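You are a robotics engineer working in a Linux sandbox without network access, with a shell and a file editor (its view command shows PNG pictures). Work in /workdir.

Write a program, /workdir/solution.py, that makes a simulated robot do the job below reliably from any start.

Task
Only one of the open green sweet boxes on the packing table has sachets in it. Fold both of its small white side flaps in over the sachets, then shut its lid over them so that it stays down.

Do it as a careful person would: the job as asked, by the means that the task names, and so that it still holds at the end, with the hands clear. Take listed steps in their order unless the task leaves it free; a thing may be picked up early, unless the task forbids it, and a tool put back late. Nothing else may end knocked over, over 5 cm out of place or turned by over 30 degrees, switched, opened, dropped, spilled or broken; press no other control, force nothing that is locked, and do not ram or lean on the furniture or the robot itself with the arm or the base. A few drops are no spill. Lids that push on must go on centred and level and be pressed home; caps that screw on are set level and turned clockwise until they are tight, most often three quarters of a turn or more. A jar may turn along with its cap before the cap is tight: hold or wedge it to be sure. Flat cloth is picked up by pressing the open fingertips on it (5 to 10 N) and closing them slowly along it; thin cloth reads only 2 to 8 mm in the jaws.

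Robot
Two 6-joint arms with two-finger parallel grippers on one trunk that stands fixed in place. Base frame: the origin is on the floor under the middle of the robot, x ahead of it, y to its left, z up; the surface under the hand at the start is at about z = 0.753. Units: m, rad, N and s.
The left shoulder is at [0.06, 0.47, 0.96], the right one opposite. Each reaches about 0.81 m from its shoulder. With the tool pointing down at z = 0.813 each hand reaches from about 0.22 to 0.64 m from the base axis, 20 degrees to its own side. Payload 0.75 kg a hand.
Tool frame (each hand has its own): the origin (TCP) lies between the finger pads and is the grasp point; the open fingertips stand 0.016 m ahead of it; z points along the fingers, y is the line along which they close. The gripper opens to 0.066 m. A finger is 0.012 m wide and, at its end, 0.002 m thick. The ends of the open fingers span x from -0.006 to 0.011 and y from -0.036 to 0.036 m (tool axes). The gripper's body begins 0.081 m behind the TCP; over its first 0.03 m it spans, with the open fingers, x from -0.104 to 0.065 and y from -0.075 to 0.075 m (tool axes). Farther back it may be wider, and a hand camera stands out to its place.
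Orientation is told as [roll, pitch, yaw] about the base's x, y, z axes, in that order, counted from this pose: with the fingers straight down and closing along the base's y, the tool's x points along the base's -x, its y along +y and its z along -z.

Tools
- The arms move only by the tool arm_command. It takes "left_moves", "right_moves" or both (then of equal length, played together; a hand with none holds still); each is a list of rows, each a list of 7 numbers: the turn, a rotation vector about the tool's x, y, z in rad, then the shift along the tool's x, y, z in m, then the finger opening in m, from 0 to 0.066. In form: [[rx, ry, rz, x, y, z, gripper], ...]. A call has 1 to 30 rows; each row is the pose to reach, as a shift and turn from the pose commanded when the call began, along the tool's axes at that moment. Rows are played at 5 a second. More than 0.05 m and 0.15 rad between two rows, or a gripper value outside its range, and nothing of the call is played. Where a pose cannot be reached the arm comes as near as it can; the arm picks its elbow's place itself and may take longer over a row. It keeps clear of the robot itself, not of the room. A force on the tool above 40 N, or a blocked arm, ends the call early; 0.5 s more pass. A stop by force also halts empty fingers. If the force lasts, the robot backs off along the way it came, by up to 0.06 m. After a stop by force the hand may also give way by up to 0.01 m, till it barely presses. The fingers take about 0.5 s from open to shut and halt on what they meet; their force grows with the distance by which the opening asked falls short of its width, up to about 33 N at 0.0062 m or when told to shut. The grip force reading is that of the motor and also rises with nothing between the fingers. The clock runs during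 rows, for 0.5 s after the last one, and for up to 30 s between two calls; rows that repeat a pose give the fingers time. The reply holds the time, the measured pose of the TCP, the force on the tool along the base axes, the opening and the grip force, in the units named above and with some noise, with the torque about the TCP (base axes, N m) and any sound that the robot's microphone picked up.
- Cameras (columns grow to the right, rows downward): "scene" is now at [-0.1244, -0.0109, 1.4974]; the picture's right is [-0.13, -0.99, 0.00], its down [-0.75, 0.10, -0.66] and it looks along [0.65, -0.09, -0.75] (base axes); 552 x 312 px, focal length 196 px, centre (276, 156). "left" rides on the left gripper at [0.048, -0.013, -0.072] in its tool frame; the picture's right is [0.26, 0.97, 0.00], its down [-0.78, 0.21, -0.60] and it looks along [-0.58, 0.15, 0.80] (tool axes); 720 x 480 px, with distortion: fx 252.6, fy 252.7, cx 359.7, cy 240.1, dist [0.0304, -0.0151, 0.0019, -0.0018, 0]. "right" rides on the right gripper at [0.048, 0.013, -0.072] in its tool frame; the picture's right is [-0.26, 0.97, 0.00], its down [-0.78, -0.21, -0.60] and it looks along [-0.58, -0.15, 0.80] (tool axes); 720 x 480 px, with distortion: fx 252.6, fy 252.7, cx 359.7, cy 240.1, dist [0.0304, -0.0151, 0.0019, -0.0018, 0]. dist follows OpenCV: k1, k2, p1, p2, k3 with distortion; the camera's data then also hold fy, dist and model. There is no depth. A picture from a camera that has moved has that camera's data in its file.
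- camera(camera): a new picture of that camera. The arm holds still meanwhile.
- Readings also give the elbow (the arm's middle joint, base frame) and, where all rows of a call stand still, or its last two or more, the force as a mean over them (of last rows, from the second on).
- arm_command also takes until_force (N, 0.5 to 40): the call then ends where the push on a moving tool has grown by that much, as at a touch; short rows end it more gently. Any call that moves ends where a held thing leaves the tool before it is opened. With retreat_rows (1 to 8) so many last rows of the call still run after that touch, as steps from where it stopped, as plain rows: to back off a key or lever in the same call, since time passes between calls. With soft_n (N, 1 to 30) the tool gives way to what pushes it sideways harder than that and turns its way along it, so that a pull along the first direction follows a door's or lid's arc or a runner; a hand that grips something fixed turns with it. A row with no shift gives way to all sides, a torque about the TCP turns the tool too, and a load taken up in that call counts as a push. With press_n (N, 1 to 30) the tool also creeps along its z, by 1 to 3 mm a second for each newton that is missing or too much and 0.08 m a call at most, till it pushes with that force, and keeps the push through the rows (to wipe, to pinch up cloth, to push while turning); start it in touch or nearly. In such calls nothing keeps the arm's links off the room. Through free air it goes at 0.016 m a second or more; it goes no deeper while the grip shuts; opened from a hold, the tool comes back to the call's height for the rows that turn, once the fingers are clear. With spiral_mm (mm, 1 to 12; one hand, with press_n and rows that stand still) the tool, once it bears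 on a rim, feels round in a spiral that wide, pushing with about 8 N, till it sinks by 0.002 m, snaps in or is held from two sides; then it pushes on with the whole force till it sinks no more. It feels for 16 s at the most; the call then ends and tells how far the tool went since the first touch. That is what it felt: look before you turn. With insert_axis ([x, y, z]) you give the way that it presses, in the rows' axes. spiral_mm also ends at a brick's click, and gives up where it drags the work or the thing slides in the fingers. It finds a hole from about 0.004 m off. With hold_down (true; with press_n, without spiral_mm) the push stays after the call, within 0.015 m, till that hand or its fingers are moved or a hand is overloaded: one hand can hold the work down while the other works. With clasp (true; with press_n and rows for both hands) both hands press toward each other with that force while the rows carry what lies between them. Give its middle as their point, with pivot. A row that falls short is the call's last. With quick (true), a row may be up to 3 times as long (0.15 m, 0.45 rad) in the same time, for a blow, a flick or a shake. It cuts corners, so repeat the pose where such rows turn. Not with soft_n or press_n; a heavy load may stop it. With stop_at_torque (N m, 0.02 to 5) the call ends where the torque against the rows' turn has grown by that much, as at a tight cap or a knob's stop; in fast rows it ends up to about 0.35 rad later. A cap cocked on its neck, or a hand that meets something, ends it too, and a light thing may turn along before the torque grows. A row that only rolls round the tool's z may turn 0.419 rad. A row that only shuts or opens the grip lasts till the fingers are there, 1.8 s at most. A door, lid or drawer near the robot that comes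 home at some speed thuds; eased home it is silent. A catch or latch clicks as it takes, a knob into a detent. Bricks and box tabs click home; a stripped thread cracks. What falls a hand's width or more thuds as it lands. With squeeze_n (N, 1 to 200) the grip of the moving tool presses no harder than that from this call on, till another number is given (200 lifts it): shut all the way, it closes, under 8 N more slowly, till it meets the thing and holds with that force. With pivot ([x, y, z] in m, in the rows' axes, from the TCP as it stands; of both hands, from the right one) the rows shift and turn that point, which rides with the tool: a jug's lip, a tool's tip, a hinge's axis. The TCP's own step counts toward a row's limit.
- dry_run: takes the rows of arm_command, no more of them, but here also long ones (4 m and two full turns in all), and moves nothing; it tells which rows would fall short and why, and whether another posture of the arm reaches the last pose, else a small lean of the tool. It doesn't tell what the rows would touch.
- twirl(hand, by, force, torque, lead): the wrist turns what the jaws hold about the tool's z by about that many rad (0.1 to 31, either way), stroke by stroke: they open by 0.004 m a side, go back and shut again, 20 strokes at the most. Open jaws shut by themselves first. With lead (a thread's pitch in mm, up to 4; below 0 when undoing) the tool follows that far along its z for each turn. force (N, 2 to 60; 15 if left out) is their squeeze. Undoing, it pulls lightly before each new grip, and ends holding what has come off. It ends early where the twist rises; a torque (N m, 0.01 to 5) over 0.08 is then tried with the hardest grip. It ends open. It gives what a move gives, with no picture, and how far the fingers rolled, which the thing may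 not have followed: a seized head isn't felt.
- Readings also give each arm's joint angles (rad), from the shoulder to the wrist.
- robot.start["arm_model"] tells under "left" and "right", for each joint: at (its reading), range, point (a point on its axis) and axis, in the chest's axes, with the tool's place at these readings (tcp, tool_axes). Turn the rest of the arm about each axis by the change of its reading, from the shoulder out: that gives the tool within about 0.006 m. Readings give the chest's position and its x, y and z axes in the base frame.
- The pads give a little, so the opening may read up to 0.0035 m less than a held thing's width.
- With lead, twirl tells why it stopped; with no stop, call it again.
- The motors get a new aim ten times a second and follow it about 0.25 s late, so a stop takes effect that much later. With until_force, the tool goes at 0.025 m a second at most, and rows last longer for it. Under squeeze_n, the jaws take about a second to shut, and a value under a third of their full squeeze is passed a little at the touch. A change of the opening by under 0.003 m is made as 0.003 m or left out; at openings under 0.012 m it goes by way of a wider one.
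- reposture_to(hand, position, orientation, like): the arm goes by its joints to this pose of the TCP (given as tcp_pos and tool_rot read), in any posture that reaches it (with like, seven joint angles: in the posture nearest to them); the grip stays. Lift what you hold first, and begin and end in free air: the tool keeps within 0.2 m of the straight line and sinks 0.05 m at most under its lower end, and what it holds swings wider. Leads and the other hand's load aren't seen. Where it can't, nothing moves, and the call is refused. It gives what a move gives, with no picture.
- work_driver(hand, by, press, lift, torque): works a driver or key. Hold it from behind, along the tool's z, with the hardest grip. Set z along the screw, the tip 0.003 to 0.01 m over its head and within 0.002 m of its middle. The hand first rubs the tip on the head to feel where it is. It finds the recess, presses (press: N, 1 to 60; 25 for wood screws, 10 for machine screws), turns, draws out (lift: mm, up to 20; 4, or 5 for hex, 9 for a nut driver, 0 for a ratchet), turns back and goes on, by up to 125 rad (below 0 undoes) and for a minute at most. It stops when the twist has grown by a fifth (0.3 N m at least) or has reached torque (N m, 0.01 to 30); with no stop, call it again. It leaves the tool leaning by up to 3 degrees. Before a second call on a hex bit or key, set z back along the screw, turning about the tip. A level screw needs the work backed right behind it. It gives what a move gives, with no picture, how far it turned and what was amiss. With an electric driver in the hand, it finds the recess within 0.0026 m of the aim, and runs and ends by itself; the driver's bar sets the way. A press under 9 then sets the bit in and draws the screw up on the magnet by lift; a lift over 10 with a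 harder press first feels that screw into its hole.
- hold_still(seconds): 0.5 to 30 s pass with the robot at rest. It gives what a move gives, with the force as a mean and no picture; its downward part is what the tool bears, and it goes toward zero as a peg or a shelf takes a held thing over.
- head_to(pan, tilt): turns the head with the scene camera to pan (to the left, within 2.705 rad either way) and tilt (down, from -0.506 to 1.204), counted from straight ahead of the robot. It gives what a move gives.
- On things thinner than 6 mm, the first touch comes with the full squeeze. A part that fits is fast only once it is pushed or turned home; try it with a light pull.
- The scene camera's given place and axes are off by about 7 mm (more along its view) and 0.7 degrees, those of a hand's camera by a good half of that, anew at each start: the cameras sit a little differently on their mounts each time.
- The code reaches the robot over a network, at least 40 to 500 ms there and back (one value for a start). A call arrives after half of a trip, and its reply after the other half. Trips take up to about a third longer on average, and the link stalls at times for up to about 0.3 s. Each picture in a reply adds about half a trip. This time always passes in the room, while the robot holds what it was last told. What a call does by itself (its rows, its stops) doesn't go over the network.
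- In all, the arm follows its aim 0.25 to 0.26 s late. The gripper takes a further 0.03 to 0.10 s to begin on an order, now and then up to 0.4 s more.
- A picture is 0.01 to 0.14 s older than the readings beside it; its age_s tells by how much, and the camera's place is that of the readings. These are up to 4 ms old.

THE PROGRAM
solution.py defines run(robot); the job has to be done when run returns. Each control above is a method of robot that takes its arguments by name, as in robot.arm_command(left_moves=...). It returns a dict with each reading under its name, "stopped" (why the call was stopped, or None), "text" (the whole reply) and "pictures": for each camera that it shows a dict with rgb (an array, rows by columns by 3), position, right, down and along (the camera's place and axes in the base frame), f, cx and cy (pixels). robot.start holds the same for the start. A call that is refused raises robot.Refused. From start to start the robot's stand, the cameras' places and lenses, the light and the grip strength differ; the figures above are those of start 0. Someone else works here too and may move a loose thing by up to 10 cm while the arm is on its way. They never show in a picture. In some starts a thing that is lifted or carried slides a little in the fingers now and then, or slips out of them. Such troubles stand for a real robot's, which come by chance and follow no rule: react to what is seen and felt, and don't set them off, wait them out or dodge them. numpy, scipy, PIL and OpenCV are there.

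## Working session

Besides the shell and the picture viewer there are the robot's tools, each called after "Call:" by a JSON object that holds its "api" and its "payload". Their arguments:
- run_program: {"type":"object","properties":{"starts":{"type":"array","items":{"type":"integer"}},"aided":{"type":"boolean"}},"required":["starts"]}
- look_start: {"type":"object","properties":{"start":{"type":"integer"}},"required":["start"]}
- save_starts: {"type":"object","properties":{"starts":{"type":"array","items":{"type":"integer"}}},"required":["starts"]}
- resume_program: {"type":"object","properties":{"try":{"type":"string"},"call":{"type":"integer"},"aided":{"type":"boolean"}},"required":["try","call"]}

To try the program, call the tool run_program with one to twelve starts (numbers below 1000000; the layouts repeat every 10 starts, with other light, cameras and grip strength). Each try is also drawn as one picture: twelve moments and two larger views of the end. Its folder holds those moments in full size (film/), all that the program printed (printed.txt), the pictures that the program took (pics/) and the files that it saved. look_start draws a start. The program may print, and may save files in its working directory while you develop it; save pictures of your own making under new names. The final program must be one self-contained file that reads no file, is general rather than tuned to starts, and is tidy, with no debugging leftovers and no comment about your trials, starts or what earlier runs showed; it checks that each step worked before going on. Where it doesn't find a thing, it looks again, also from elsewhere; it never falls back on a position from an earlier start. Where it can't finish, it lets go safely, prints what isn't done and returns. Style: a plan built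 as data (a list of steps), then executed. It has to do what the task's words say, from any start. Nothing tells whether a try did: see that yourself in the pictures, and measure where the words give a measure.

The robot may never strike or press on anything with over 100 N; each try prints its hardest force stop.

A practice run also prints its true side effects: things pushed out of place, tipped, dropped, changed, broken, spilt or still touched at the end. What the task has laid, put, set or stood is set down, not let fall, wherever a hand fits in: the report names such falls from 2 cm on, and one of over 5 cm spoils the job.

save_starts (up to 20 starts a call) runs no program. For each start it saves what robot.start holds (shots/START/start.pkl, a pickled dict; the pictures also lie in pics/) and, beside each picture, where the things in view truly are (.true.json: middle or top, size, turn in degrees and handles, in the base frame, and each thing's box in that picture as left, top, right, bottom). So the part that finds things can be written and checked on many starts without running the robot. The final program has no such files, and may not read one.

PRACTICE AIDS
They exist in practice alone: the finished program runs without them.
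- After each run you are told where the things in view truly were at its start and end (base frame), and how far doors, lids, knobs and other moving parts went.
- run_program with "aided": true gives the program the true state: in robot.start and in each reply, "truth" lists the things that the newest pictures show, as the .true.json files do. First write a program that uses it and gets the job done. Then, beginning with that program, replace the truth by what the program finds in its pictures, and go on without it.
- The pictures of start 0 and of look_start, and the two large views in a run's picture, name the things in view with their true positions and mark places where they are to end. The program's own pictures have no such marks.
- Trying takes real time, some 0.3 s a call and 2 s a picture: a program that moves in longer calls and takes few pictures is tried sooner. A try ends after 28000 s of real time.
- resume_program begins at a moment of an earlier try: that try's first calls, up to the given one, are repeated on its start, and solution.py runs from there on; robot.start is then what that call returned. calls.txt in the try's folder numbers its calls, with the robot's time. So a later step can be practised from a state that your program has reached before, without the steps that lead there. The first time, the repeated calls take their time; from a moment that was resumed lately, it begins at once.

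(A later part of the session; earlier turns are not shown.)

```bash
cd /workdir; cat dev/vis.py
```

```text
from scipy.optimize import least_squares
from collections import namedtuple

MM = 1e-3
TABLE_HEIGHT = 0.753
# The carton in its own frame, in mm: u runs to the lid's hinge, v to the left, w up from the rim's middle.
HALF_DEPTH, HALF_WIDTH, HEIGHT = 53.8, 72.4, 64.8
HINGE = np.array([54.0, 0.0, 1.8])
LID, TAB, FLAP = 105.6, 19.8, 26.7
FRONT, BACK, LEFT, RIGHT, FLOOR, TOP, TUCK, LEFT_FLAP, RIGHT_FLAP, SACHETS = range(10)
LID_HINGE, TAB_HINGE, LEFT_HINGE, RIGHT_HINGE = range(4)
OPEN_CARTON = (88.0, 52.0, 60.0, 60.0)
HINGE_RANGES = (np.arange(0, 116, 3), np.arange(-4, 71, 8), np.arange(0, 151, 10), np.arange(0, 151, 10))
TABLE, BROWN, GREEN, WHITE, VIVID = range(5)
# Tints against the table top, as log(G/R) and log(B/G).
TINTS = np.array([[0, 0], [-0.05, -0.04], [0.08, -0.045], [-0.015, 0.01], [0.4, -0.15]])
# Outline of a finger in the tool frame, in mm, with y counted outward from the jaw's face.
FINGER_OUTLINE = np.array([[-16.9, 4.05, -34], [-0.4, 0, 16], [9.85, 0, 16], [15.9, 12.9, -14]])
FINGER_PARTS = (
    np.array([[-0.4, 0, 16], [9.9, 0, 16], [-17, 3, -35], [-17, 23, -35], [20.5, 3, -35], [20.5, 23, -35]]),
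    np.array([[x, y, z] for x, z in ((-17, -35), (20, -35), (26, -43), (27.5, -50), (26, -58), (-24, -58)) for y in (3, 28)]),
)
GRIPPER_PARTS = tuple(np.array([[x, y, z] for x in xs for y in (-half, half) for z in zs]) * MM for xs, half, zs in (
    ((-25, 25), 75, (-110, -65)), ((-104, 65), 22, (-125, -70)), ((-35, 35), 35, (-230, -100))))


def lid_point(angle, radius, v=0.0, out=0.0):
    """Point of the carton frame, in mm, at that distance from the hinge of a lid that is open by angle degrees."""
    c, s = np.cos(np.radians(angle)), np.sin(np.radians(angle))
    return HINGE + [out * s - radius * c, v, radius * s + out * c]


def oblong(a0, a1, b0, b1):
    return np.array([[a0, b0], [a1, b0], [a1, b1], [a0, b1]], float)


TAB_OUTLINE = np.array([[-69.5, 0], [69.5, 0], [68.5, 13], [60.5, TAB], [-60.5, TAB], [-68.5, 13]])
FLAP_OUTLINE = np.array([[-44.8, 0], [50.7, 0], [46.6, FLAP], [-39.6, FLAP]])
# Each face has a panel, an outer colour and an anticlockwise outline on that panel; all are brown inside.
FACES = (
    (FRONT, GREEN, oblong(-HALF_WIDTH, HALF_WIDTH, -HEIGHT, 1.2)),
    (BACK, GREEN, oblong(-HALF_WIDTH, HALF_WIDTH, -HEIGHT, HINGE[2])),
    (LEFT, GREEN, oblong(-HALF_DEPTH, HALF_DEPTH, -HEIGHT, -12.3)),
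    (LEFT, VIVID, oblong(-HALF_DEPTH, HALF_DEPTH, -12.3, 0)),
    (RIGHT, GREEN, oblong(-HALF_DEPTH, HALF_DEPTH, -HEIGHT, -12.3)),
    (RIGHT, VIVID, oblong(-HALF_DEPTH, HALF_DEPTH, -12.3, 0)),
    (FLOOR, GREEN, oblong(-HALF_DEPTH, HALF_DEPTH, -HALF_WIDTH, HALF_WIDTH)),
    (TOP, VIVID, oblong(-71.6, 71.6, 0, 19.5)),
    (TOP, GREEN, oblong(-71.6, 71.6, 19.5, LID)),
    (TUCK, WHITE, TAB_OUTLINE),
    (LEFT_FLAP, WHITE, FLAP_OUTLINE[::-1] * [-1, 1]),
    (RIGHT_FLAP, WHITE, FLAP_OUTLINE),
    (SACHETS, VIVID, oblong(-22, 22, -36, 36)),
)


def panel_frames(angles):
    """Each panel's two axes (m per mm) and origin (m), for the angles of lid, tab, left and right flap in degrees."""
    lid, tab, left, right = np.radians(angles)
    return MM * np.array([
        [[0, -1, 0], [0.012, 0, 1], [-53, 0, 0]],
        [[0, 1, 0], [0, 0, 1], [HALF_DEPTH, 0, 0]],
        [[-1, 0, 0], [0, 0, 1], [0, HALF_WIDTH, 0]],
        [[1, 0, 0], [0, 0, 1], [0, -HALF_WIDTH, 0]],
        [[1, 0, 0], [0, -1, 0], [0, 0, -HEIGHT]],
        [[0, 1, 0], [-np.cos(lid), 0, np.sin(lid)], HINGE],
        [[0, 1, 0], [-np.sin(lid + tab), 0, -np.cos(lid + tab)], lid_point(angles[0], LID)],
        [[-1, 0, 0], [0, -np.cos(left), np.sin(left)], [0, HALF_WIDTH, 0]],
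        [[1, 0, 0], [0, np.cos(right), np.sin(right)], [0, -HALF_WIDTH, 0]],
        [[1, 0, 0], [0, 1, 0], [2, 0, -41]],
    ])


def lifted(flat):
    return np.concatenate([flat, np.ones(flat.shape[:-1] + (1,))], -1)


def within(outline, flat):
    sides = np.roll(outline, -1, 0) - outline
    inward = sides[:, ::-1] * [-1, 1]
    return (flat @ inward.T >= (outline * inward).sum(1)).all(1)


def cast(frames, eye, targets):
    """For the rays from eye to targets: the colour met first, its face, and the share of the way at which it is met."""
    rays = targets - eye
    colour, face, share = np.full(len(rays), TABLE), np.full(len(rays), -1), np.full(len(rays), np.inf)
    normals = np.cross(frames[:, 0], frames[:, 1])
    for number, (panel, outer, outline) in enumerate(FACES):
        origin, slope = frames[panel, 2], rays @ normals[panel]
        t = (origin - eye) @ normals[panel] / np.where(slope == 0, 1e-15, slope)
        flat = (eye - origin + t[:, None] * rays) @ frames[panel, :2].T / MM ** 2
        met = within(outline, flat) & (t > 0) & (t < share)
        colour[met], face[met], share[met] = np.where(slope[met] < 0, outer, BROWN), number, t[met]
    return colour, face, share


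def sample(image, uv):
    flat = uv.reshape(len(uv), -1, 2).astype(np.float32)
    values = cv2.remap(image, flat, None, cv2.INTER_LINEAR, borderMode=cv2.BORDER_CONSTANT)
    return values.reshape(uv.shape[:-1] + image.shape[2:])


class View:
    """One picture with its lens and the place where the readings put its camera."""

    def __init__(self, picture):
        self.rgb = np.asarray(picture["rgb"], np.float32)
        self.focal = np.array([picture["f"], picture.get("fy", picture["f"])])
        self.centre = np.array([picture["cx"], picture["cy"]])
        self.dist = np.asarray(picture.get("dist", np.zeros(5)))
        R = np.column_stack([picture["right"], picture["down"], picture["along"]])
        self.pose = pose(Rot.from_matrix(R).as_matrix(), picture["position"])
        red, green, blue = np.moveaxis(np.log(cv2.GaussianBlur(self.rgb, (0, 0), 0.7) + 12), 2, 0)
        self.grey = cv2.GaussianBlur(self.rgb.mean(2), (0, 0), 0.6)
        self.tint = np.dstack([green - red, blue - green])
        self.free = np.zeros(self.grey.shape, np.float32)
        self.free[2:-2, 2:-2] = 1

    def project(self, points):
        """Pixels of points that are given in the camera's frame."""
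        xy = np.clip(points[..., :2] / np.maximum(points[..., 2:], 1e-3), -30, 30)
        x, y = xy[..., 0], xy[..., 1]
        k1, k2, p1, p2 = self.dist[:4]
        r2 = x * x + y * y
        near = np.minimum(r2, 3.2)
        skew = np.stack([2 * p1 * x * y + p2 * (r2 + 2 * x * x), p1 * (r2 + 2 * y * y) + 2 * p2 * x * y], -1)
        return (xy * (1 + k1 * near + k2 * near ** 2)[..., None] + skew) * self.focal + self.centre

    def hide(self, tool, parts, margin):
        """Masks the convex parts of a tool whose pose is given in the camera's frame."""
        mask = np.zeros(self.grey.shape, np.uint8)
        for part in parts:
            corners = apply(tool, part)
            corners = corners[corners[:, 2] > 0.004]
            if len(corners) > 2:
                cv2.fillConvexPoly(mask, cv2.convexHull(np.round(self.project(corners)).astype(np.int32)), 1)
        self.free *= 1 - cv2.dilate(mask, np.ones((2 * margin + 1,) * 2, np.uint8))

    def classify(self, table_points):
        """Scores each pixel for each of the carton's colours, with the tint of the table as neutral."""
        uv = self.project(table_points)
        usable = (sample(self.free, uv) > 0.99) & (sample(self.grey, uv) > 60)
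        tints = sample(self.tint, uv)[usable] if usable.sum() > 20 else self.tint[self.grey > np.median(self.grey)][::50]
        neutral = np.median(tints, 0)
        for _ in range(5):
            weight = np.exp(-((tints - neutral) ** 2).sum(1) / (2 * 0.02 ** 2)) + 1e-9
            neutral = weight @ tints / weight.sum()
        tint = cv2.GaussianBlur(self.tint, (0, 0), 0.8) - neutral
        spreads = (0.016, 0.024, 0.035, 0.018)
        like = [np.exp(-((tint - mean) ** 2).sum(2) / (2 * s * s)) for mean, s in zip(TINTS, spreads)]
        vivid = np.clip(np.linalg.norm(tint, axis=2) / 0.06 - 1.5, 0, 1)
        like[GREEN] = np.maximum(like[GREEN], vivid * np.where(tint[..., 0] > 0, 0.6, 0.3))
        like = np.dstack(like + [vivid]) + 0.08
        trust = self.free * np.clip(self.grey / 40 - 0.6, 0, 1)
        self.scores = (np.log(like / like.mean(2, keepdims=True)) * trust[..., None]).astype(np.float32)


def finger_parts(width):
    return [part * MM * [1, side, 1] + [0, side * width / 2, 0] for part in FINGER_PARTS for side in (1, -1)]


def calibrate_mount(views, nominal, width):
    """Finds the hand camera's true place in the tool frame from the outline of the open fingers."""
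    points, ahead = [], []
    for side in (-1, 1):
        outline = FINGER_OUTLINE * MM * [1, side, 1] + [0, side * width / 2, 0]
        for a, b, count, skip in zip(outline, outline[1:], (20, 6, 14), (0.05, 0.25, 0.08)):
            along = a + np.linspace(skip, 1 - skip, count)[:, None] * (b - a)
            points.append(along)
            ahead.append(along + side * 1e-4 * unit(b - a))
    points, ahead = np.vstack(points), np.vstack(ahead)
    lens, grey = views[0], np.mean([view.grey for view in views], 0)

    def mount(x):
        return pose(turn(np.radians(x[3:])) @ nominal[:3, :3], nominal[:3, 3] + x[:3] * MM)

    def pixels(x, where=points):
        return lens.project(apply(inv(mount(x)), where))

    tangent = pixels(np.zeros(6), ahead) - pixels(np.zeros(6))
    normal = tangent[:, ::-1] * [1, -1] / np.linalg.norm(tangent, axis=1)[:, None]
    black = np.median(sample(grey, pixels(np.zeros(6)) - 15 * normal))
    shade = np.clip(grey, black + 8, black + 35)

    def contrast(x):
        across = sample(shade, pixels(x)[:, None] + np.array([-10, -5, 5, 10])[:, None] * normal[:, None])
        return (across @ [-1, -1, 1, 1]).sum()

    x = max((np.array([a, b, c, 0, 0, 0.0]) for a in range(-12, 13) for b in range(-10, 11) for c in (-7, 0, 7)), key=contrast)
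    for reach in (12, 7, 4):
        spots = pixels(x)[:, None] + np.arange(-reach, reach + 0.1, 0.25)[:, None] * normal[:, None]
        inside, before, after = (sample(grey, spots + k * normal[:, None]) for k in (-3, -0.7, 0.7))
        step = (after - before) * (inside < black + 25) / (inside + 20)
        found, seen = spots[np.arange(len(spots)), step.argmax(1)], step.max(1) > 0.1
        fit = least_squares(lambda x: np.r_[((pixels(x) - found) * normal).sum(1) * seen / 0.5, x[:3] / 4, x[3:] / 0.5], x, loss="soft_l1")
        x = fit.x
    return mount(x), np.mean(seen & (np.abs(fit.fun[:-6]) < 2))


def surface_points(angles, eye, spacing=14):
    """Points spread over what eye sees of the carton and of the table at its foot, with colours, weights and panels."""
    frames, rows = panel_frames(angles), []
    for panel, _, outline in FACES:
        low, size = outline.min(0), np.ptp(outline, axis=0)
        counts = np.maximum(2, np.round(size / spacing).astype(int))
        flat = low + size * (np.indices(counts).reshape(2, -1).T + 0.5) / counts
        for point in lifted(flat[within(outline, flat)]) @ frames[panel]:
            rows.append(np.r_[point, np.prod(size / counts), panel])
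    for s in np.linspace(-1, 1, 10):
        for u, v in ((-1, s), (s, -1), (s, 1)):
            rows.append(np.r_[u * (HALF_DEPTH + 9) * MM, v * (HALF_WIDTH + 9) * MM, -HEIGHT * MM, 200, -1])
    rows = np.array(rows)
    points, panel = rows[:, :3], rows[:, 4].astype(int)
    facing = np.abs((np.cross(frames[:, 0], frames[:, 1])[panel] * (points - eye)).sum(1))
    weight = rows[:, 3] * facing / np.linalg.norm(points - eye, axis=1)
    colour, _, share = cast(frames, eye, points)
    seen = share > 0.995
    return points[seen], colour[seen], weight[seen] / weight[seen].sum(), panel[seen]


def colour_match(view, poses, surface):
    """How well the colours fit for each of the carton poses, which are given in the camera's frame."""
    points, colour, weight, _ = surface
    uv = view.project(np.einsum("nij,pj->npi", poses[:, :3, :3], points) + poses[:, None, :3, 3])
    col, row = np.moveaxis(np.clip(np.round(uv).astype(int), 0, np.array(view.grey.shape[::-1]) - 1), 2, 0)
    return view.scores[row, col, colour] @ weight


class EdgeScan:
    """Looks across the carton's visible edges, piece by piece, for the steps in colour that belong there."""

    def __init__(self, view, carton, angles, reach):
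        frames, eye = panel_frames(angles), inv(carton)[:3, 3]
        pieces = []
        for number, (panel, _, outline) in enumerate(FACES[:-1]):
            ends = view.project(apply(carton, lifted(outline) @ frames[panel]))
            for side in range(len(outline)):
                run = outline[side] - outline[side - 1]
                count = int(min(np.linalg.norm(ends[side] - ends[side - 1]) / 9, 14)) * (np.linalg.norm(run) > 14.5)
                for i in range(count):
                    pieces.append((number, panel, outline[side - 1] + run * (0.04 + 0.92 * (i + 0.5) / count), run * 0.92 / count))
        face, panel, flat, span = (np.array(column) for column in zip(*pieces))
        middle = np.einsum("pi,pij->pj", lifted(flat), frames[panel])
        along = np.einsum("pi,pij->pj", span, frames[panel, :2])
        depth = np.linalg.norm(middle - eye, axis=1)
        aside = np.cross(along, middle - eye)
        aside *= (2 * depth / view.focal[0] / np.linalg.norm(aside, axis=1))[:, None]
        (colour_a, face_a, _), (colour_b, face_b, _) = (cast(frames, eye, middle + k * aside) for k in (-1, 1))
        line = view.project(apply(carton, middle[:, None] + np.linspace(-0.43, 0.43, 7)[:, None] * along[:, None]))
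        normal = (line[:, -1] - line[:, 0])[:, ::-1] * [1, -1]
        normal *= np.sign(((view.project(apply(carton, middle + aside)) - line[:, 3]) * normal).sum(1))[:, None]
        normal /= np.linalg.norm(normal, axis=1)[:, None] + 1e-9
        keep = (cast(frames, eye, middle)[2] > 1 - 0.003 / depth) & ((face_a == face) != (face_b == face))
        keep &= ((colour_a != BROWN) | (colour_b != BROWN)) & (sample(view.free, line).min(1) > 0.99)
        self.panel, self.flat = panel[keep], lifted(flat[keep])
        self.view, self.uv, self.normal = view, line[keep, 3], normal[keep]
        self.offsets = np.arange(-reach, reach + 0.1, 0.25)
        self.peaks = np.zeros((keep.sum(), len(self.offsets)))
        if not keep.any():
            return
        wide = np.arange(-reach - 3, reach + 3.1, 0.25)
        spots = line[keep][:, None] + wide[None, :, None, None] * self.normal[:, None, None]
        grey, tint = sample(view.grey, spots), sample(view.tint, spots).mean(2)
        expected = TINTS[colour_b[keep]] - TINTS[colour_a[keep]]
        size = np.linalg.norm(expected, axis=1)
        tint = (tint * (expected / np.maximum(size, 0.04)[:, None])[:, None]).sum(2)

        def step(profile, k):
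            return profile[:, 12 + k:len(wide) - 12 + k] - profile[:, 12 - k:len(wide) - 12 - k]

        level = grey.mean((1, 2))[:, None] + 20
        sharp = np.abs(np.median(step(grey, 3), 2)) / level + 2 * np.maximum(step(tint, 4), 0) * np.minimum(level / 120, 1)
        agrees = 0.65 + 0.35 * np.tanh(step(tint, 10) / 0.025)
        top = (sharp >= np.roll(sharp, 1, 1)) & (sharp > np.roll(sharp, -1, 1))
        top[:, [0, -1]] = False
        top &= sample(view.free, spots).min(2)[:, 12:-12] > 0.99
        self.peaks = top * agrees * sharp ** 2 / (sharp ** 2 + 0.05 ** 2)

    def shifts(self, carton, angles):
        middle = np.einsum("pi,pij->pj", self.flat, panel_frames(angles)[self.panel])
        return ((self.view.project(apply(carton, middle)) - self.uv) * self.normal).sum(1)

    def nearest(self, shifts, spread):
        """For each piece, the best step near the given shift and its strength."""
        pull = self.peaks * np.exp(-(self.offsets - shifts[:, None]) ** 2 / (2 * spread ** 2))
        return self.offsets[pull.argmax(1)], pull.max(1)


def fit_edges(view, model, x, spread):
    """Adjusts x, whose expected size is spread, till model(x) = (carton in the camera, angles) lies on the edges."""
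    x = np.array(x, float)
    for width in (6, 4, 2.5, 1.5, 1.0):
        scan = EdgeScan(view, *model(x), np.ceil(2.5 * width + 1))
        J = np.column_stack([scan.shifts(*model(x + 0.01 * step)) for step in np.eye(len(x))]) / 0.01
        for _ in range(4):
            now = scan.shifts(*model(x))
            found, support = scan.nearest(now, width)
            weighted = J.T * support / (0.6 * width) ** 2
            x += np.linalg.solve(weighted @ J + np.diag(spread ** -2.0), weighted @ (found - now) - x / spread ** 2)
    return x, support.sum() / max(len(support), 60)


def best_angle(view, carton, angles, hinge, tolerance):
    """The angle of one hinge, out of its whole range, that explains the colours and edges best."""
    eye = inv(carton)[:3, 3]
    middle = np.array([0, 0, 0.03])
    across = axes(middle - eye, [0.3, 0.1, 1])[:, :2]
    targets = middle + (np.indices((61, 61)).reshape(2, -1).T - 30) * 0.0045 @ across.T
    uv = view.project(apply(carton, targets))
    scores = np.column_stack([sample(np.ascontiguousarray(layer), uv) for layer in np.moveaxis(view.scores, 2, 0)])
    scores[:, TABLE] = np.log(0.5 * np.exp(scores[:, TABLE]) + 0.5)

    def evidence(angle):
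        trial = np.where(np.arange(4) == hinge, angle, angles)
        scan = EdgeScan(view, carton, trial, 2 * tolerance)
        edges = (scan.nearest(np.zeros(len(scan.uv)), tolerance)[1] - 0.55).sum()
        colours = scores[np.arange(len(scores)), cast(panel_frames(trial), eye, targets)[0]].sum()
        return edges + 0.15 * colours + 2 * (angle == angles[hinge])

    return max(np.r_[angles[hinge], HINGE_RANGES[hinge]], key=evidence)


def upright(place):
    """Pose of a carton that stands at place = (x, y, z of the rim, yaw)."""
    return pose(turn([0, 0, place[3]]), place[:3])


def climb(score, x, spread, rounds=(1, 0.5, 0.25), count=300):
    """Random search for the x with the best score; score takes many x at once."""
    rng = np.random.default_rng(0)
    for scale in rounds:
        tries = np.vstack([x, x + scale * spread * rng.normal(size=(count, len(x)))])
        scores = score(tries)
        x = tries[scores.argmax()]
    return x, scores.max()


def sachet_score(view, carton, angles):
    points, colour, _, panel = surface_points(angles, inv(carton)[:3, 3], 8)
    inside = panel == SACHETS
    return colour_match(view, carton[None], (points, colour, inside / max(inside.sum(), 8), panel))[0]


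def search_table(view, angles):
    """Places where the head camera sees a carton with these angles, each with its score, best first."""
    camera, rim = inv(view.pose), TABLE_HEIGHT + HEIGHT * MM
    view.classify(apply(camera, [[x, y, TABLE_HEIGHT] for x in np.linspace(0.25, 0.7, 30) for y in np.linspace(-0.5, 0.5, 50)]))
    shifts = np.c_[(np.indices((16, 16)).reshape(2, -1).T - 7.5) * 0.0125, np.zeros((256, 2))]
    found = []
    for x in (0.3, 0.5, 0.7):
        for y in (-0.4, -0.2, 0, 0.2, 0.4):
            best = []
            for yaw in np.radians(np.arange(-75, 76, 15)):
                cell = np.array([x, y, rim, yaw])
                poses = np.repeat([camera @ upright(cell)], len(shifts), 0)
                surface = surface_points(angles, inv(poses[0])[:3, 3])
                poses[:, :3, 3] += shifts[:, :3] @ camera[:3, :3].T
                scores = colour_match(view, poses, surface)
                best.append((scores.max(), cell + shifts[scores.argmax()]))
            found.append(max(best, key=lambda item: item[0]))
    places = []
    for _, place in sorted(found, key=lambda item: -item[0])[:5]:
        surface = surface_points(angles, inv(camera @ upright(place))[:3, 3], 8)
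        place, score = climb(lambda tries: colour_match(view, np.array([camera @ upright(p) for p in tries]), surface),
                             place, np.array([0.008, 0.008, 0, 0.1]), count=150)
        places.append((score, place))
    return sorted(places, key=lambda item: -item[0])


PLACE_UNITS = np.array([MM, MM, MM, np.pi / 180])
Sighting = namedtuple("Sighting", "place error angles edges colours sachets")


def displaced(tool, error):
    """The true pose of a tool that is off its reading by a shift in mm and a turn in degrees."""
    return pose(turn(np.radians(error[3:])) @ tool[:3, :3], tool[:3, 3] + error[:3] * MM)


def fit_carton(view, hand, place, angles, unsure, drift):
    """Fits the carton's place and angles, and the error of the hand's reading, to a view from that hand."""
    angles = np.array(angles, float)
    spread = np.array([drift, drift, drift / 3, drift / 3, 4, 4, 4, 2, 2, 2, 2, 3, 3, 3])

    def model(x):
        camera = displaced(hand.tcp, hand.error + x[4:10]) @ hand.mount
        return inv(camera) @ upright(place + x[:4] * PLACE_UNITS), angles + x[10:]

    def cost(x):
        return 0.002 * ((x / spread) ** 2).sum(-1)

    def match(tries):
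        return colour_match(view, np.array([model(x)[0] for x in tries]), surface) - cost(tries)

    x, rigid = np.zeros(14), np.arange(14) < 10
    table = [[u, v, -HEIGHT * MM] for u in np.linspace(-0.15, 0.12, 25) for v in np.linspace(-0.25, 0.25, 30)]
    view.classify(apply(model(x)[0], table))
    for tolerance in (4, 2):
        for hinge in unsure if drift <= tolerance or tolerance == 2 else ():
            angles[hinge] = best_angle(view, model(x)[0], angles, hinge, tolerance)
        starts = [x]
        for scales in ((1, 0.6), (0.4, 0.25, 0.15)):
            surface = surface_points(angles, inv(model(starts[-1])[0])[:3, 3], 10)
            start, colours = climb(match, starts[-1], spread * rigid, scales)
            starts.append(start)
        starts += list(starts[-1] + 0.7 * rigid * np.random.default_rng(tolerance).normal(size=(2, 14)))
        x, edges = max((fit_edges(view, model, start, spread) for start in starts), key=lambda fit: fit[1] - cost(fit[0]))
        carton, angles = model(x)
        x = x * rigid
    return Sighting(place + x[:4] * PLACE_UNITS, hand.error + x[4:10], angles, edges, colours, sachet_score(view, carton, angles))
```

```bash
cd /workdir; cut -c1-210 runs/014_start8/log.txt | head -50; ls runs/014_start8 | head -80 | tr '\n' ' '
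```

```text
   mv locate t9 l err [-0.8  1.4 -1. ] A [-20.7 151.7 154.2] q5 1.09 r err [-0.  -0.6  0.7] A [ -19.9 -150.8  155.9] q5 0.68
rec 1 l d22 e0.86 c0.77 [88.4 52.  59.1 58. ] true [88.  52.1 60.  60. ] [398.   39.1 811.9 -12.1] dp [-3.3  0.4 -1.9  0.7]
rec 2 r d22 e0.84 c0.69 [87.8 56.2 58.2 57.9] true [88.  52.1 60.  60. ] [398.   39.1 811.9 -12.1] dp [ 1.3 -2.4 -3.8 -0.6]
done: find the open box with the sachets
   mv fold_flaps t17 l err [-0.1 -0.9 -0.8] A [-5.  91.3 61.5] q5 0.87 r err [-0.7  1.2 -2. ] A [ -5.6 -90.9  60.4] q5 0.48
rec 3 l d4 e0.88 c0.56 [88.4 56.2 59.5 59.1] true [88.  52.1 60.  60. ] [398.   39.1 811.9 -12.1] dp [-2.2 -1.2 -3.6  0.2]
rec 4 r d4 e0.83 c0.48 [88.  56.2 58.8 58.8] true [88.  52.1 60.  60. ] [398.   39.1 811.9 -12.1] dp [-2.1 -0.8 -3.5  0.1]
   mv fold_flaps t22 l err [ 1.6 -1.2 -1.1] A [ 6.7 74.  49.2] q5 0.85 r err [-0.6  1.4  0.3] A [  4.4 -73.8  50.6] q5 0.49
   mv fold_flaps t24 l err [ 0.5  0.  -0.3] A [ 5.5 49.2 34. ] q5 0.81 r err [ 0.3 -1.1 -0.9] A [  5.4 -50.3  33.4] q5 0.48
   mv fold_flaps t27 l err [  1.  -10.5  13.9] A [ 6.3 43.4 14.5] q5 0.75 r err [-1.5  8.2 14.9] A [  3.7 -45.5  15.5] q5 0.40
   mv fold_flaps t28 l err [-1.2  0.8 -3.4] A [-1.1 76.1 51.9] q5 0.84 r err [ 0.2 -1.5 -5.5] A [  0.3 -76.8  49.7] q5 0.49
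   mv fold_flaps t30 l err [ 0.2 -0.8  2.2] A [-39.6 114.4  87.5] q5 0.88 r err [ 1.  -1.2  0.6] A [ -38.8 -116.4   85.9] q5 0.47
rec 5 l d4 e0.85 c0.63 [87.5 56.2 77.9 72.9] true [88.  52.1 79.4 76.2] [396.3  37.9 811.9 -11.5] dp [-1.4 -0.5 -3.5 -0. ]
rec 6 r d4 e0.82 c0.55 [89.9 56.2 77.4 73.9] true [88.  52.1 79.4 76.2] [396.3  37.9 811.9 -11.5] dp [-1.1 -1.1 -3.6  0.1]
   mv fold_flaps t36 l err [-2.2  0.8 -0.1] A [-7.1 93.  62.2] q5 0.85 r err [ 0.6 -0.9  1.8] A [ -4.2 -93.2  64. ] q5 0.49
rec 7 l d4 e0.88 c0.64 [88.7 56.2 78.4 75.1] true [88.  52.1 79.4 76.2] [396.3  37.9 811.9 -11.5] dp [-1.4 -0.8 -3.5  0.1]
rec 8 r d4 e0.84 c0.54 [88.2 56.2 77.4 74.3] true [88.  52.1 79.4 76.2] [396.3  37.9 811.9 -11.5] dp [-2.  -0.8 -3.4  0. ]
   mv fold_flaps t42 l err [ 2.  -0.8 -1.1] A [ 7.1 74.5 49.1] q5 0.83 r err [-3.6  1.7 -0.3] A [  1.3 -73.4  50. ] q5 0.49
   mv fold_flaps t44 l err [ 0.4  1.2 -0.5] A [ 5.5 50.4 33.8] q5 0.79 r err [-0.9  0.7  0.3] A [  4.3 -48.5  34.6] q5 0.48
   mv fold_flaps t47 l err [ 2.3 -9.3 16.5] A [ 7.5 44.5 15. ] q5 0.74 r err [ 0.2 10.  17.3] A [  5.5 -43.8  16. ] q5 0.40
   mv fold_flaps t49 l err [ 2.2  1.7 -2.4] A [ 2.2 76.9 52.9] q5 0.84 r err [ 0.  -0.7 -1.1] A [  0.1 -75.9  54.2] q5 0.50
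   mv fold_flaps t52 l err [-0.1  2.   2.2] A [-40.  117.3  87.4] q5 0.87 r err [0.2 0.9 1.4] A [ -39.7 -114.3   86.7] q5 0.48
rec 9 l d4 e0.84 c0.64 [87.2 56.2 86.4 75.9] true [88.  52.1 88.3 79.8] [397.   36.6 811.9 -11.5] dp [-1.8 -0.1 -3.4 -0.1]
rec10 r d4 e0.83 c0.60 [87.9 56.2 85.2 77.4] true [88.  52.1 88.3 79.8] [397.   36.6 811.9 -11.5] dp [-1.3 -0.6 -3.5  0.1]
   mv fold_flaps t58 l err [-2.3  1.6  0.9] A [-7.2 93.8 63.2] q5 0.86 r err [0.6 1.1 1.3] A [ -4.3 -91.1  63.6] q5 0.49
rec11 l d4 e0.86 c0.64 [88.1 56.2 87.2 77.5] true [88.  52.1 88.3 79.8] [397.   36.6 811.9 -11.5] dp [-1.7 -0.4 -3.5  0.1]
rec12 r d4 e0.85 c0.59 [88.1 56.2 86.6 77.8] true [88.  52.1 88.3 79.8] [397.   36.6 811.9 -11.5] dp [-2.  -0.1 -3.5  0. ]
   mv fold_flaps t63 l err [ 1.  -0.  -0.3] A [ 6.1 75.2 49.9] q5 0.84 r err [-0.2  1.1 -0.3] A [  4.8 -74.1  50. ] q5 0.50
   mv fold_flaps t70 l err [-2.  -0.2 -2.3] A [  3.  115.   42.9] q5 0.85 r err [ 0.1  1.2 -0.5] A [   5.2 -114.    44.9] q5 0.46
   mv fold_flaps t72 l err [-0.4  1.4 -0.5] A [ 4.7 50.6 33.7] q5 0.79 r err [ 0.1 -1.4 -1.3] A [  5.2 -50.5  33.1] q5 0.48
   mv fold_flaps t75 l err [ -0.2 -14.5  16.3] A [ 5.  39.3 12.9] q5 0.73 r err [-2.2 10.7 18.4] A [  3.  -43.   15.1] q5 0.40
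fold both side flaps in: the left hand fell short
     arm_command ['heard: thud'] None
   mv withdraw t81 l err [-0.6  0.3 -1.7] A [ 0.1 77.6 76.1] q5 0.86
   mv withdraw t82 l err [1.2 0.4 2.5] A [-18.5 150.5 157.8] q5 1.09
   mv withdraw t91 r err [-0.8 -0.3 -0.8] A [  1.1 -92.4  60.1] q5 0.49
   mv withdraw t93 r err [-0.7 -1.1  2. ] A [ -20.6 -151.3  157.4] q5 0.70
   mv locate t101 l err [-0.5 -0.6 -0.1] A [-20.4 149.6 155.2] q5 1.13 r err [-0.4  0.1  1.2] A [ -20.3 -150.1  156.5] q5 0.70
rec14 l d22 e0.71 c0.51 [ 87.9  68.9 129.5  40. ] true [ 88.   52.1 147.5  -0. ] [392.    8.1 811.9 -11. ] dp [ -8.8  19.6 -15.6   1.5]
rec15 r d22 e0.80 c0.77 [ 87.5  61.5 133.9   5.9] true [ 88.   52.1 147.5  -0. ] [392.    8.1 811.9 -11. ] dp [  0.5  -0.6 -10.1  -0.1]
   mv fold_flaps t108 l err [-0.1  0.5 -0.4] A [-5.1 92.8 61.8] q5 0.69 r err [ 0.7 -0.8  2. ] A [ -4.2 -92.9  64.3] q5 0.47
rec16 l d4 e0.83 c0.47 [ 88.   61.5 145.7  -0.3] true [ 88.   52.1 147.5  -0. ] [392.    8.1 811.9 -11. ] dp [-0.7 -0.9 -8.8 -0.2]
rec17 r d4 e0.84 c0.59 [ 87.8  55.1 148.8   1.2] true [ 88.   52.1 147.5  -0. ] [392.    8.1 811.9 -11. ] dp [-2.2 -0.2 -8.4 -0.3]
   mv fold_flaps t113 l err [ 0.5 -0.4  0.8] A [ 5.7 74.9 51. ] q5 0.82 r err [-0.7  0.6  0.3] A [  4.3 -74.6  50.6] q5 0.48
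   mv fold_flaps t119 l err [-1.9 -1.6 -3.2] A [  3.  113.6  42. ] q5 0.84 r err [-2.2  1.6 -0.6] A [   2.8 -113.6   44.7] q5 0.45
   mv fold_flaps t122 l err [-0.7  0.2 -0.4] A [ 4.5 49.4 33.9] q5 0.78 r err [-1.1  0.4 -2.1] A [  4.  -48.9  32.2] q5 0.45
   mv fold_flaps t125 l err [-0.1 -4.8  7.7] A [ 5.1 49.2  2.1] q5 0.72 r err [ 1.1  0.3 -0.2] A [  6.2 -54.   -5.9] q5 0.38
   mv fold_flaps t127 l err [ 0.2  0.7 -2.5] A [ 0.3 75.9 52.7] q5 0.82 r err [ 0.9 -0.3 -1.6] A [  0.9 -75.5  53.7] q5 0.48
   mv fold_flaps t130 l err [ 0.3 -0.5 -0.3] A [-39.7 114.7  85. ] q5 0.84 r err [ 0.6 -1.3  1.9] A [ -39.2 -116.6   87.2] q5 0.47
rec18 l d4 e0.49 c0.45 [ 90.5  55.1 111.1   5.5] true [ 88.   52.1 150.   -0. ] [388.9 -13.9 811.9  -9.7] dp [-0.6 22.5 -8.3 -0.6]
calls.txt film film.png fit_001_22.pkl fit_002_22.pkl fit_003_4.pkl fit_004_4.pkl fit_005_4.pkl fit_006_4.pkl fit_007_4.pkl fit_008_4.pkl fit_009_4.pkl fit_010_4.pkl fit_011_4.pkl fit_012_4.pkl fit_014_22.pkl fit_015_22.pkl fit_016_4.pkl fit_017_4.pkl fit_018_22.pkl fit_018_4.pkl log.txt o001.jpg o002.jpg o003.jpg o004.jpg o005.jpg o006.jpg o007.jpg o008.jpg o009.jpg o010.jpg o011.jpg o012.jpg o014.jpg o015.jpg o016.jpg o017.jpg o018.jpg pics printed.txt rec_000.pkl rec_001.pkl rec_002.pkl rec_003.pkl rec_004.pkl rec_005.pkl rec_006.pkl rec_007.pkl rec_008.pkl rec_009.pkl rec_010.pkl rec_011.pkl rec_012.pkl rec_013.pkl rec_014.pkl rec_015.pkl rec_016.pkl rec_017.pkl rec_018.pkl solution.py start.pkl 
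```

```bash
cd /workdir; cut -c1-210 runs/014_start9/log.txt | grep -v "mv fold" | head -90
```

```text
   mv locate t9 l err [ 1.3  0.8 -1.1] A [-18.6 151.1 154.1] q5 1.06 r err [ 0.5 -1.1  0.1] A [ -19.4 -150.7  154.4] q5 0.86
rec 1 l d22 e0.90 c0.72 [88.2 52.  58.7 59.3] true [88.  52.1 60.  60. ] [365.   -4.4 811.9 -11.5] dp [-1.8  0.3  3.2 -0.7]
rec 2 r d22 e0.87 c0.58 [87.8 52.  59.4 58.2] true [88.  52.1 60.  60. ] [365.   -4.4 811.9 -11.5] dp [ 1.6  2.   4.9 -0.5]
done: find the open box with the sachets
rec 3 l d4 e0.91 c0.61 [88.4 52.  60.  59. ] true [88.  52.1 60.  60. ] [365.   -4.4 811.9 -11.5] dp [ 0.9  1.6  4.7 -0.4]
rec 4 r d4 e0.89 c0.58 [87.7 52.  58.9 58.7] true [88.  52.1 60.  60. ] [365.   -4.4 811.9 -11.5] dp [ 1.9  1.1  4.7 -0.4]
rec 5 l d4 e0.87 c0.65 [87.8 52.  71.4 64. ] true [88.  52.1 72.5 66.7] [362.7  -6.6 811.9 -12.1] dp [3.3 2.2 4.7 0.4]
rec 6 r d4 e0.85 c0.60 [87.8 52.  70.7 65.6] true [88.  52.1 72.5 66.7] [362.7  -6.6 811.9 -12.1] dp [2.4 2.6 4.8 0. ]
rec 7 l d4 e0.91 c0.66 [88.4 52.  72.  65.6] true [88.  52.1 72.5 66.7] [362.7  -6.6 811.9 -12.1] dp [2.3 2.7 4.7 0. ]
rec 8 r d4 e0.88 c0.58 [87.7 52.  70.8 65.1] true [88.  52.1 72.5 66.7] [362.7  -6.6 811.9 -12.1] dp [2.4 2.3 4.6 0.1]
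rec 9 l d4 e0.86 c0.67 [87.6 52.  75.8 66.3] true [88.  52.1 77.  69. ] [362.   -6.6 811.9 -12.1] dp [2.9 1.9 4.7 0.1]
rec10 r d4 e0.86 c0.59 [87.7 52.  74.8 67.4] true [88.  52.1 77.  69. ] [362.   -6.6 811.9 -12.1] dp [ 2.3  1.9  4.7 -0. ]
rec11 l d4 e0.89 c0.63 [88.1 52.  76.5 66.7] true [88.  52.1 77.  69. ] [362.   -6.6 811.9 -12.1] dp [ 2.4  2.3  4.7 -0.1]
rec12 r d4 e0.89 c0.59 [87.9 52.  75.7 67.5] true [88.  52.1 77.  69. ] [362.   -6.6 811.9 -12.1] dp [2.6 1.9 4.7 0. ]
fold both side flaps in: the right hand fell short
     arm_command ["left hand out of reach, approached as far as the arm can: row 1 (row 1: the arm can't take that pose from this posture; short by 0.0 m and 0.052 rad)"] None
     arm_command ['heard: thud'] None
   mv withdraw t72 l err [-3.2  5.7 -2.5] A [-3.2 87.5 76.9] q5 0.74
   mv withdraw t74 l err [-7.6  6.9 -6.5] A [-27.2 156.5 149.3] q5 0.97
     arm_command ['heard: thud'] None
   mv withdraw t82 r err [-1.4 -0.3 -1.7] A [ 13.1 -93.3  58.3] q5 0.67
   mv withdraw t84 r err [-0.9 -0.3  1.6] A [ -20.8 -149.8  156.1] q5 0.86
   mv locate t92 l err [-0.6 10.6 -7.1] A [-20.2 160.2 148.7] q5 0.75 r err [-0.5  1.1  2.3] A [ -20.3 -149.1  157.6] q5 0.77
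rec14 l d22 e0.82 c0.69 [ 89.8  66.  120.    0.5] true [ 90.   51.1 130.3  -0. ] [346.  -27.5 811.9   1.7] dp [ 2.1  2.1  4.7 -0.5]
rec15 r d22 e0.86 c0.79 [ 89.8  65.9 124.1   2.6] true [ 90.   51.1 130.3  -0. ] [346.  -27.5 811.9   1.7] dp [0.1 2.3 4.1 0.4]
rec16 l d4 e0.87 c0.62 [ 89.9  65.9 129.9  -0.8] true [ 90.   51.1 130.3  -0. ] [346.  -27.5 811.9   1.7] dp [ 1.9  3.2  4.2 -0. ]
rec17 r d4 e0.86 c0.63 [ 89.5  65.9 133.    1.1] true [ 90.   51.1 130.3  -0. ] [346.  -27.5 811.9   1.7] dp [2.6 2.5 4.2 0. ]
rec18 l d4 e0.85 c0.74 [89.3 65.9  1.2 -1. ] true [90.  51.1  1.1 -0. ] [346.3 -15.9 811.9   2.9] dp [ 0.7 -3.7  4.1 -0.8]
rec19 r d4 e0.82 c0.55 [88.9 65.9  0.4  1.1] true [90.  51.1  1.1 -0. ] [346.3 -15.9 811.9   2.9] dp [ 2.  -0.8  4.1 -0.3]
done: fold both side flaps in
   mv push_lid t128 r err [ 0.3  0.4 -2. ] A [ 100.3 -114.9  107.5] q5 0.90
   mv push_lid t129 r err [-0.9 -0.8 -0.4] A [79.7 -6.1 89. ] q5 0.81
   mv push_lid t134 r err [ 0.5 -0.6 -3.1] A [-14.2  -5.9  50.5] q5 0.54
   mv push_lid t136 r err [-1.6  1.8 -2.3] A [  6.7 -98.4  99.6] q5 0.70
   mv push_lid t138 r err [ 2.6 -0.1  2.6] A [ -37.2 -115.3   87.9] q5 0.61
rec20 r d4 e0.84 c0.69 [30.1 57.1  0.2  0. ] true [30.4 51.1  1.1 -0. ] [346.3 -15.9 811.9   2.9] dp [ 1.7 -0.7  4.3 -0.4]
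done: lower the lid part way
   mv tuck_tab t145 l err [ 1.4 -1.2 -4.1] A [-40.6 108.3  51. ] q5 1.52
rec21 l d4 e0.80 c0.34 [29.8 57.1  1.3 -1.3] true [30.4 51.1  1.1 -0. ] [346.3 -15.9 811.9   2.9] dp [ 4.5 -0.6  4.2 -0.4]
   mv tuck_tab t148 l err [-1.5 -1.2 -4.8] A [-43.7  84.4  49.9] q5 1.48 r err [0.4 0.8 0.9] A [ -39.5 -114.4   86.3] q5 0.61
rec22 l d4 e0.78 c0.34 [29.9 57.1  1.1 -1.3] true [30.4 51.1  1.1 -0. ] [346.3 -15.9 811.9   2.9] dp [ 4.4 -0.9  4.2 -0.4]
   mv tuck_tab t151 l err [-6.  -1.3 -5.2] A [-48.3  76.3  49.4] q5 1.46
   mv tuck_tab t153 l err [-0.3 -1.2  0.2] A [-42.3  62.8  54.9] q5 1.44
   mv tuck_tab t154 l err [-2.3 -3.   0.6] A [-44.6  61.1  55.3] q5 1.43
   mv tuck_tab t155 l err [-3.9 -3.5  3.3] A [-46.3  60.6  57.9] q5 1.43
     arm_command ['heard: thud'] None
   mv tuck_tab t162 l err [ 0.9 -3.3  1.4] A [-47.5  60.6  29.2] q5 1.30
rec23 r d4 e0.87 c0.67 [22.1 -8.8  1.1  0.1] true [ 22.3 -11.    1.1  -0. ] [344.  -19.2 820.7   3.4] dp [ 3.4  3.1 -3.3 -1.3]
   mv tuck_tab t162 l err [ 4.5 -3.3 27.3] A [-47.5  60.6  29.2] q5 1.30
tuck the lid's tab in: the left hand can't reach there
     arm_command ['heard: thud'] None
   mv withdraw t169 l err [-5.6 -4.5  5.6] A [-54.1 125.8  47.6] q5 1.49
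   mv withdraw t175 l err [-6.2  9.8 -7.4] A [-26.  159.6 148.2] q5 0.64
   mv withdraw t179 r err [-1.5 -0.6 -0.4] A [ -21.4 -150.8  154.9] q5 0.88
   mv locate t194 l err [-4.   9.9  9.2] A [-23.6 159.2 165.1] q5 0.62 r err [-1.5  2.2  0.8] A [ -21.5 -147.9  156.1] q5 0.89
rec25 l d22 e0.84 c0.68 [28.4 39.9  2.4  0.1] true [28.4 52.4  1.1 -0. ] [345.  -21.9 811.9   4. ] dp [-11.   -5.2   5.6  -2.7]
rec26 r d22 e0.84 c0.77 [27.9 41.9  2.4  0.5] true [28.4 52.4  1.1 -0. ] [345.  -21.9 811.9   4. ] dp [ 3.1 -1.3 -3.9 -0.8]
   mv tuck_tab t203 l err [-0.7 -1.5 -6.8] A [-45.7 108.1  44.2] q5 1.50
rec27 l d4 e0.78 c0.32 [27.9 41.8  1.6 -0.9] true [28.4 52.4  1.1 -0. ] [345.  -21.9 811.9   4. ] dp [ 3.7 -0.8 -3.1 -0.7]
   mv tuck_tab t207 l err [ 0.5 -2.9  6.9] A [-44.4  82.6  58. ] q5 1.45 r err [0.6 0.5 1.6] A [ -39.2 -114.7   86.9] q5 0.65
rec28 l d4 e0.73 c0.31 [28.  46.8  0.6 -0.7] true [28.4 52.4  1.1 -0. ] [345.  -21.9 811.9   4. ] dp [ 3.8 -1.1 -3.1 -0.7]
   mv tuck_tab t211 l err [ 0.  -2.2  7.4] A [-44.7  75.3  58.7] q5 1.43
   mv tuck_tab t212 l err [-0.8  0.9 -7.1] A [-45.5  62.9  43.8] q5 1.40
   mv tuck_tab t214 l err [-3.3 -0.6  5.2] A [-48.3  61.5  56.3] q5 1.40
   mv tuck_tab t215 l err [-0.1 -1.3  7.9] A [-44.9  60.8  59.1] q5 1.40
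     arm_command ['heard: thud'] None
   mv tuck_tab t226 l err [-4.8 -1.6  1. ] A [-53.6  60.2  27.6] q5 1.29
rec29 r d4 e0.87 c0.74 [19.9 -5.5  0.6 -1.7] true [19.8 -7.8  1.1 -0. ] [337.2 -24.1 815.8   4.6] dp [ 8.4  0.7 -6.7 -1.9]
   mv tuck_tab t232 l err [-4.  -2.9  2.2] A [-55.5  59.    6.4] q5 1.28
rec30 r d4 e0.88 c0.74 [ 9.7 -2.2  0.6 -1.5] true [ 9.3 -8.7  0.1 -0. ] [336.7 -25.4 812.6   3.4] dp [ 7.8  0.2 -4.  -1.2]
   mv tuck_tab t236 l err [  1.7 -39.1  -8.6] A [-54.7  58.8   5.4] q5 1.27
tuck the lid's tab in: the left hand can't reach there
   mv withdraw t236 l err [  2.7 -69.3 -14.8] A [-54.6  58.8   5.4] q5 1.27
   mv withdraw t238 r err [ 0.4  0.5 -0.2] A [ -19.6 -149.6  155.1] q5 0.84
   mv locate t251 l err [-7.9 13.2  6.7] A [-27.3 162.7 162.6] q5 0.65 r err [0.  0.3 0.6] A [ -19.9 -149.9  155.9] q5 0.82
rec32 l d22 e0.70 c0.52 [ 8.7 -2.2  0.6 -1.5] true [ 9.  -5.2  0.6 -0. ] [344.1  18.9 811.9   5.7] dp [-32.6  -6.5   3.7  -1. ]
rec33 r d22 e0.85 c0.71 [ 9.5 -1.6  0.6 -1.3] true [ 9.  -5.2  0.6 -0. ] [344.1  18.9 811.9   5.7] dp [ 2.6  1.5 -0.5 -0. ]
done: tuck the lid's tab in
   mv push_lid t259 r err [ 2.2 -1.  -0.1] A [ -36.8 -116.2   62. ] q5 0.57
   mv push_lid t261 r err [-1.4 -0.2 -0.5] A [-24.3  -5.4  38.9] q5 0.52
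     arm_command ['heard: thud, thud'] None
   mv push_lid t264 r err [-0.6 -0.6  0.6] A [-31.5  -5.8   1.9] q5 0.44
   mv push_lid t267 r err [-0.2  1.6 -2.6] A [-40.6 -98.7  51.2] q5 0.55
   mv push_lid t268 r err [-1.  -0.4 -1.1] A [ -40.9 -115.6   84.2] q5 0.61
   mv press_lid t270 l err [ 3.5  4.1 -4.8] A [-35.6 117.9  80.1] q5 0.48 r err [ 0.3 -0.2  0.2] A [ -39.5 -115.4   85.5] q5 0.62
rec34 l d4 e0.73 c0.61 [-2.2 -1.6  8.  -3.7] true [-0.  -0.1  0.6 -0. ] [344.1  18.9 811.9   5.7] dp [ 2.4 -1.3 -0.6 -0.5]
rec35 r d4 e0.79 c0.73 [ 0.6 -1.6  8.  -3.7] true [-0.  -0.1  0.6 -0. ] [344.1  18.9 811.9   5.7] dp [ 4.4 -0.  -0.7 -0.2]
done: press the lid shut
   mv withdraw t280 l err [-10.    9.6  -9.9] A [-30.  158.9 144.7] q5 0.96
   mv withdraw t283 r err [ 0.2 -0.2  1.7] A [ -19.6 -150.3  157. ] q5 0.85
```

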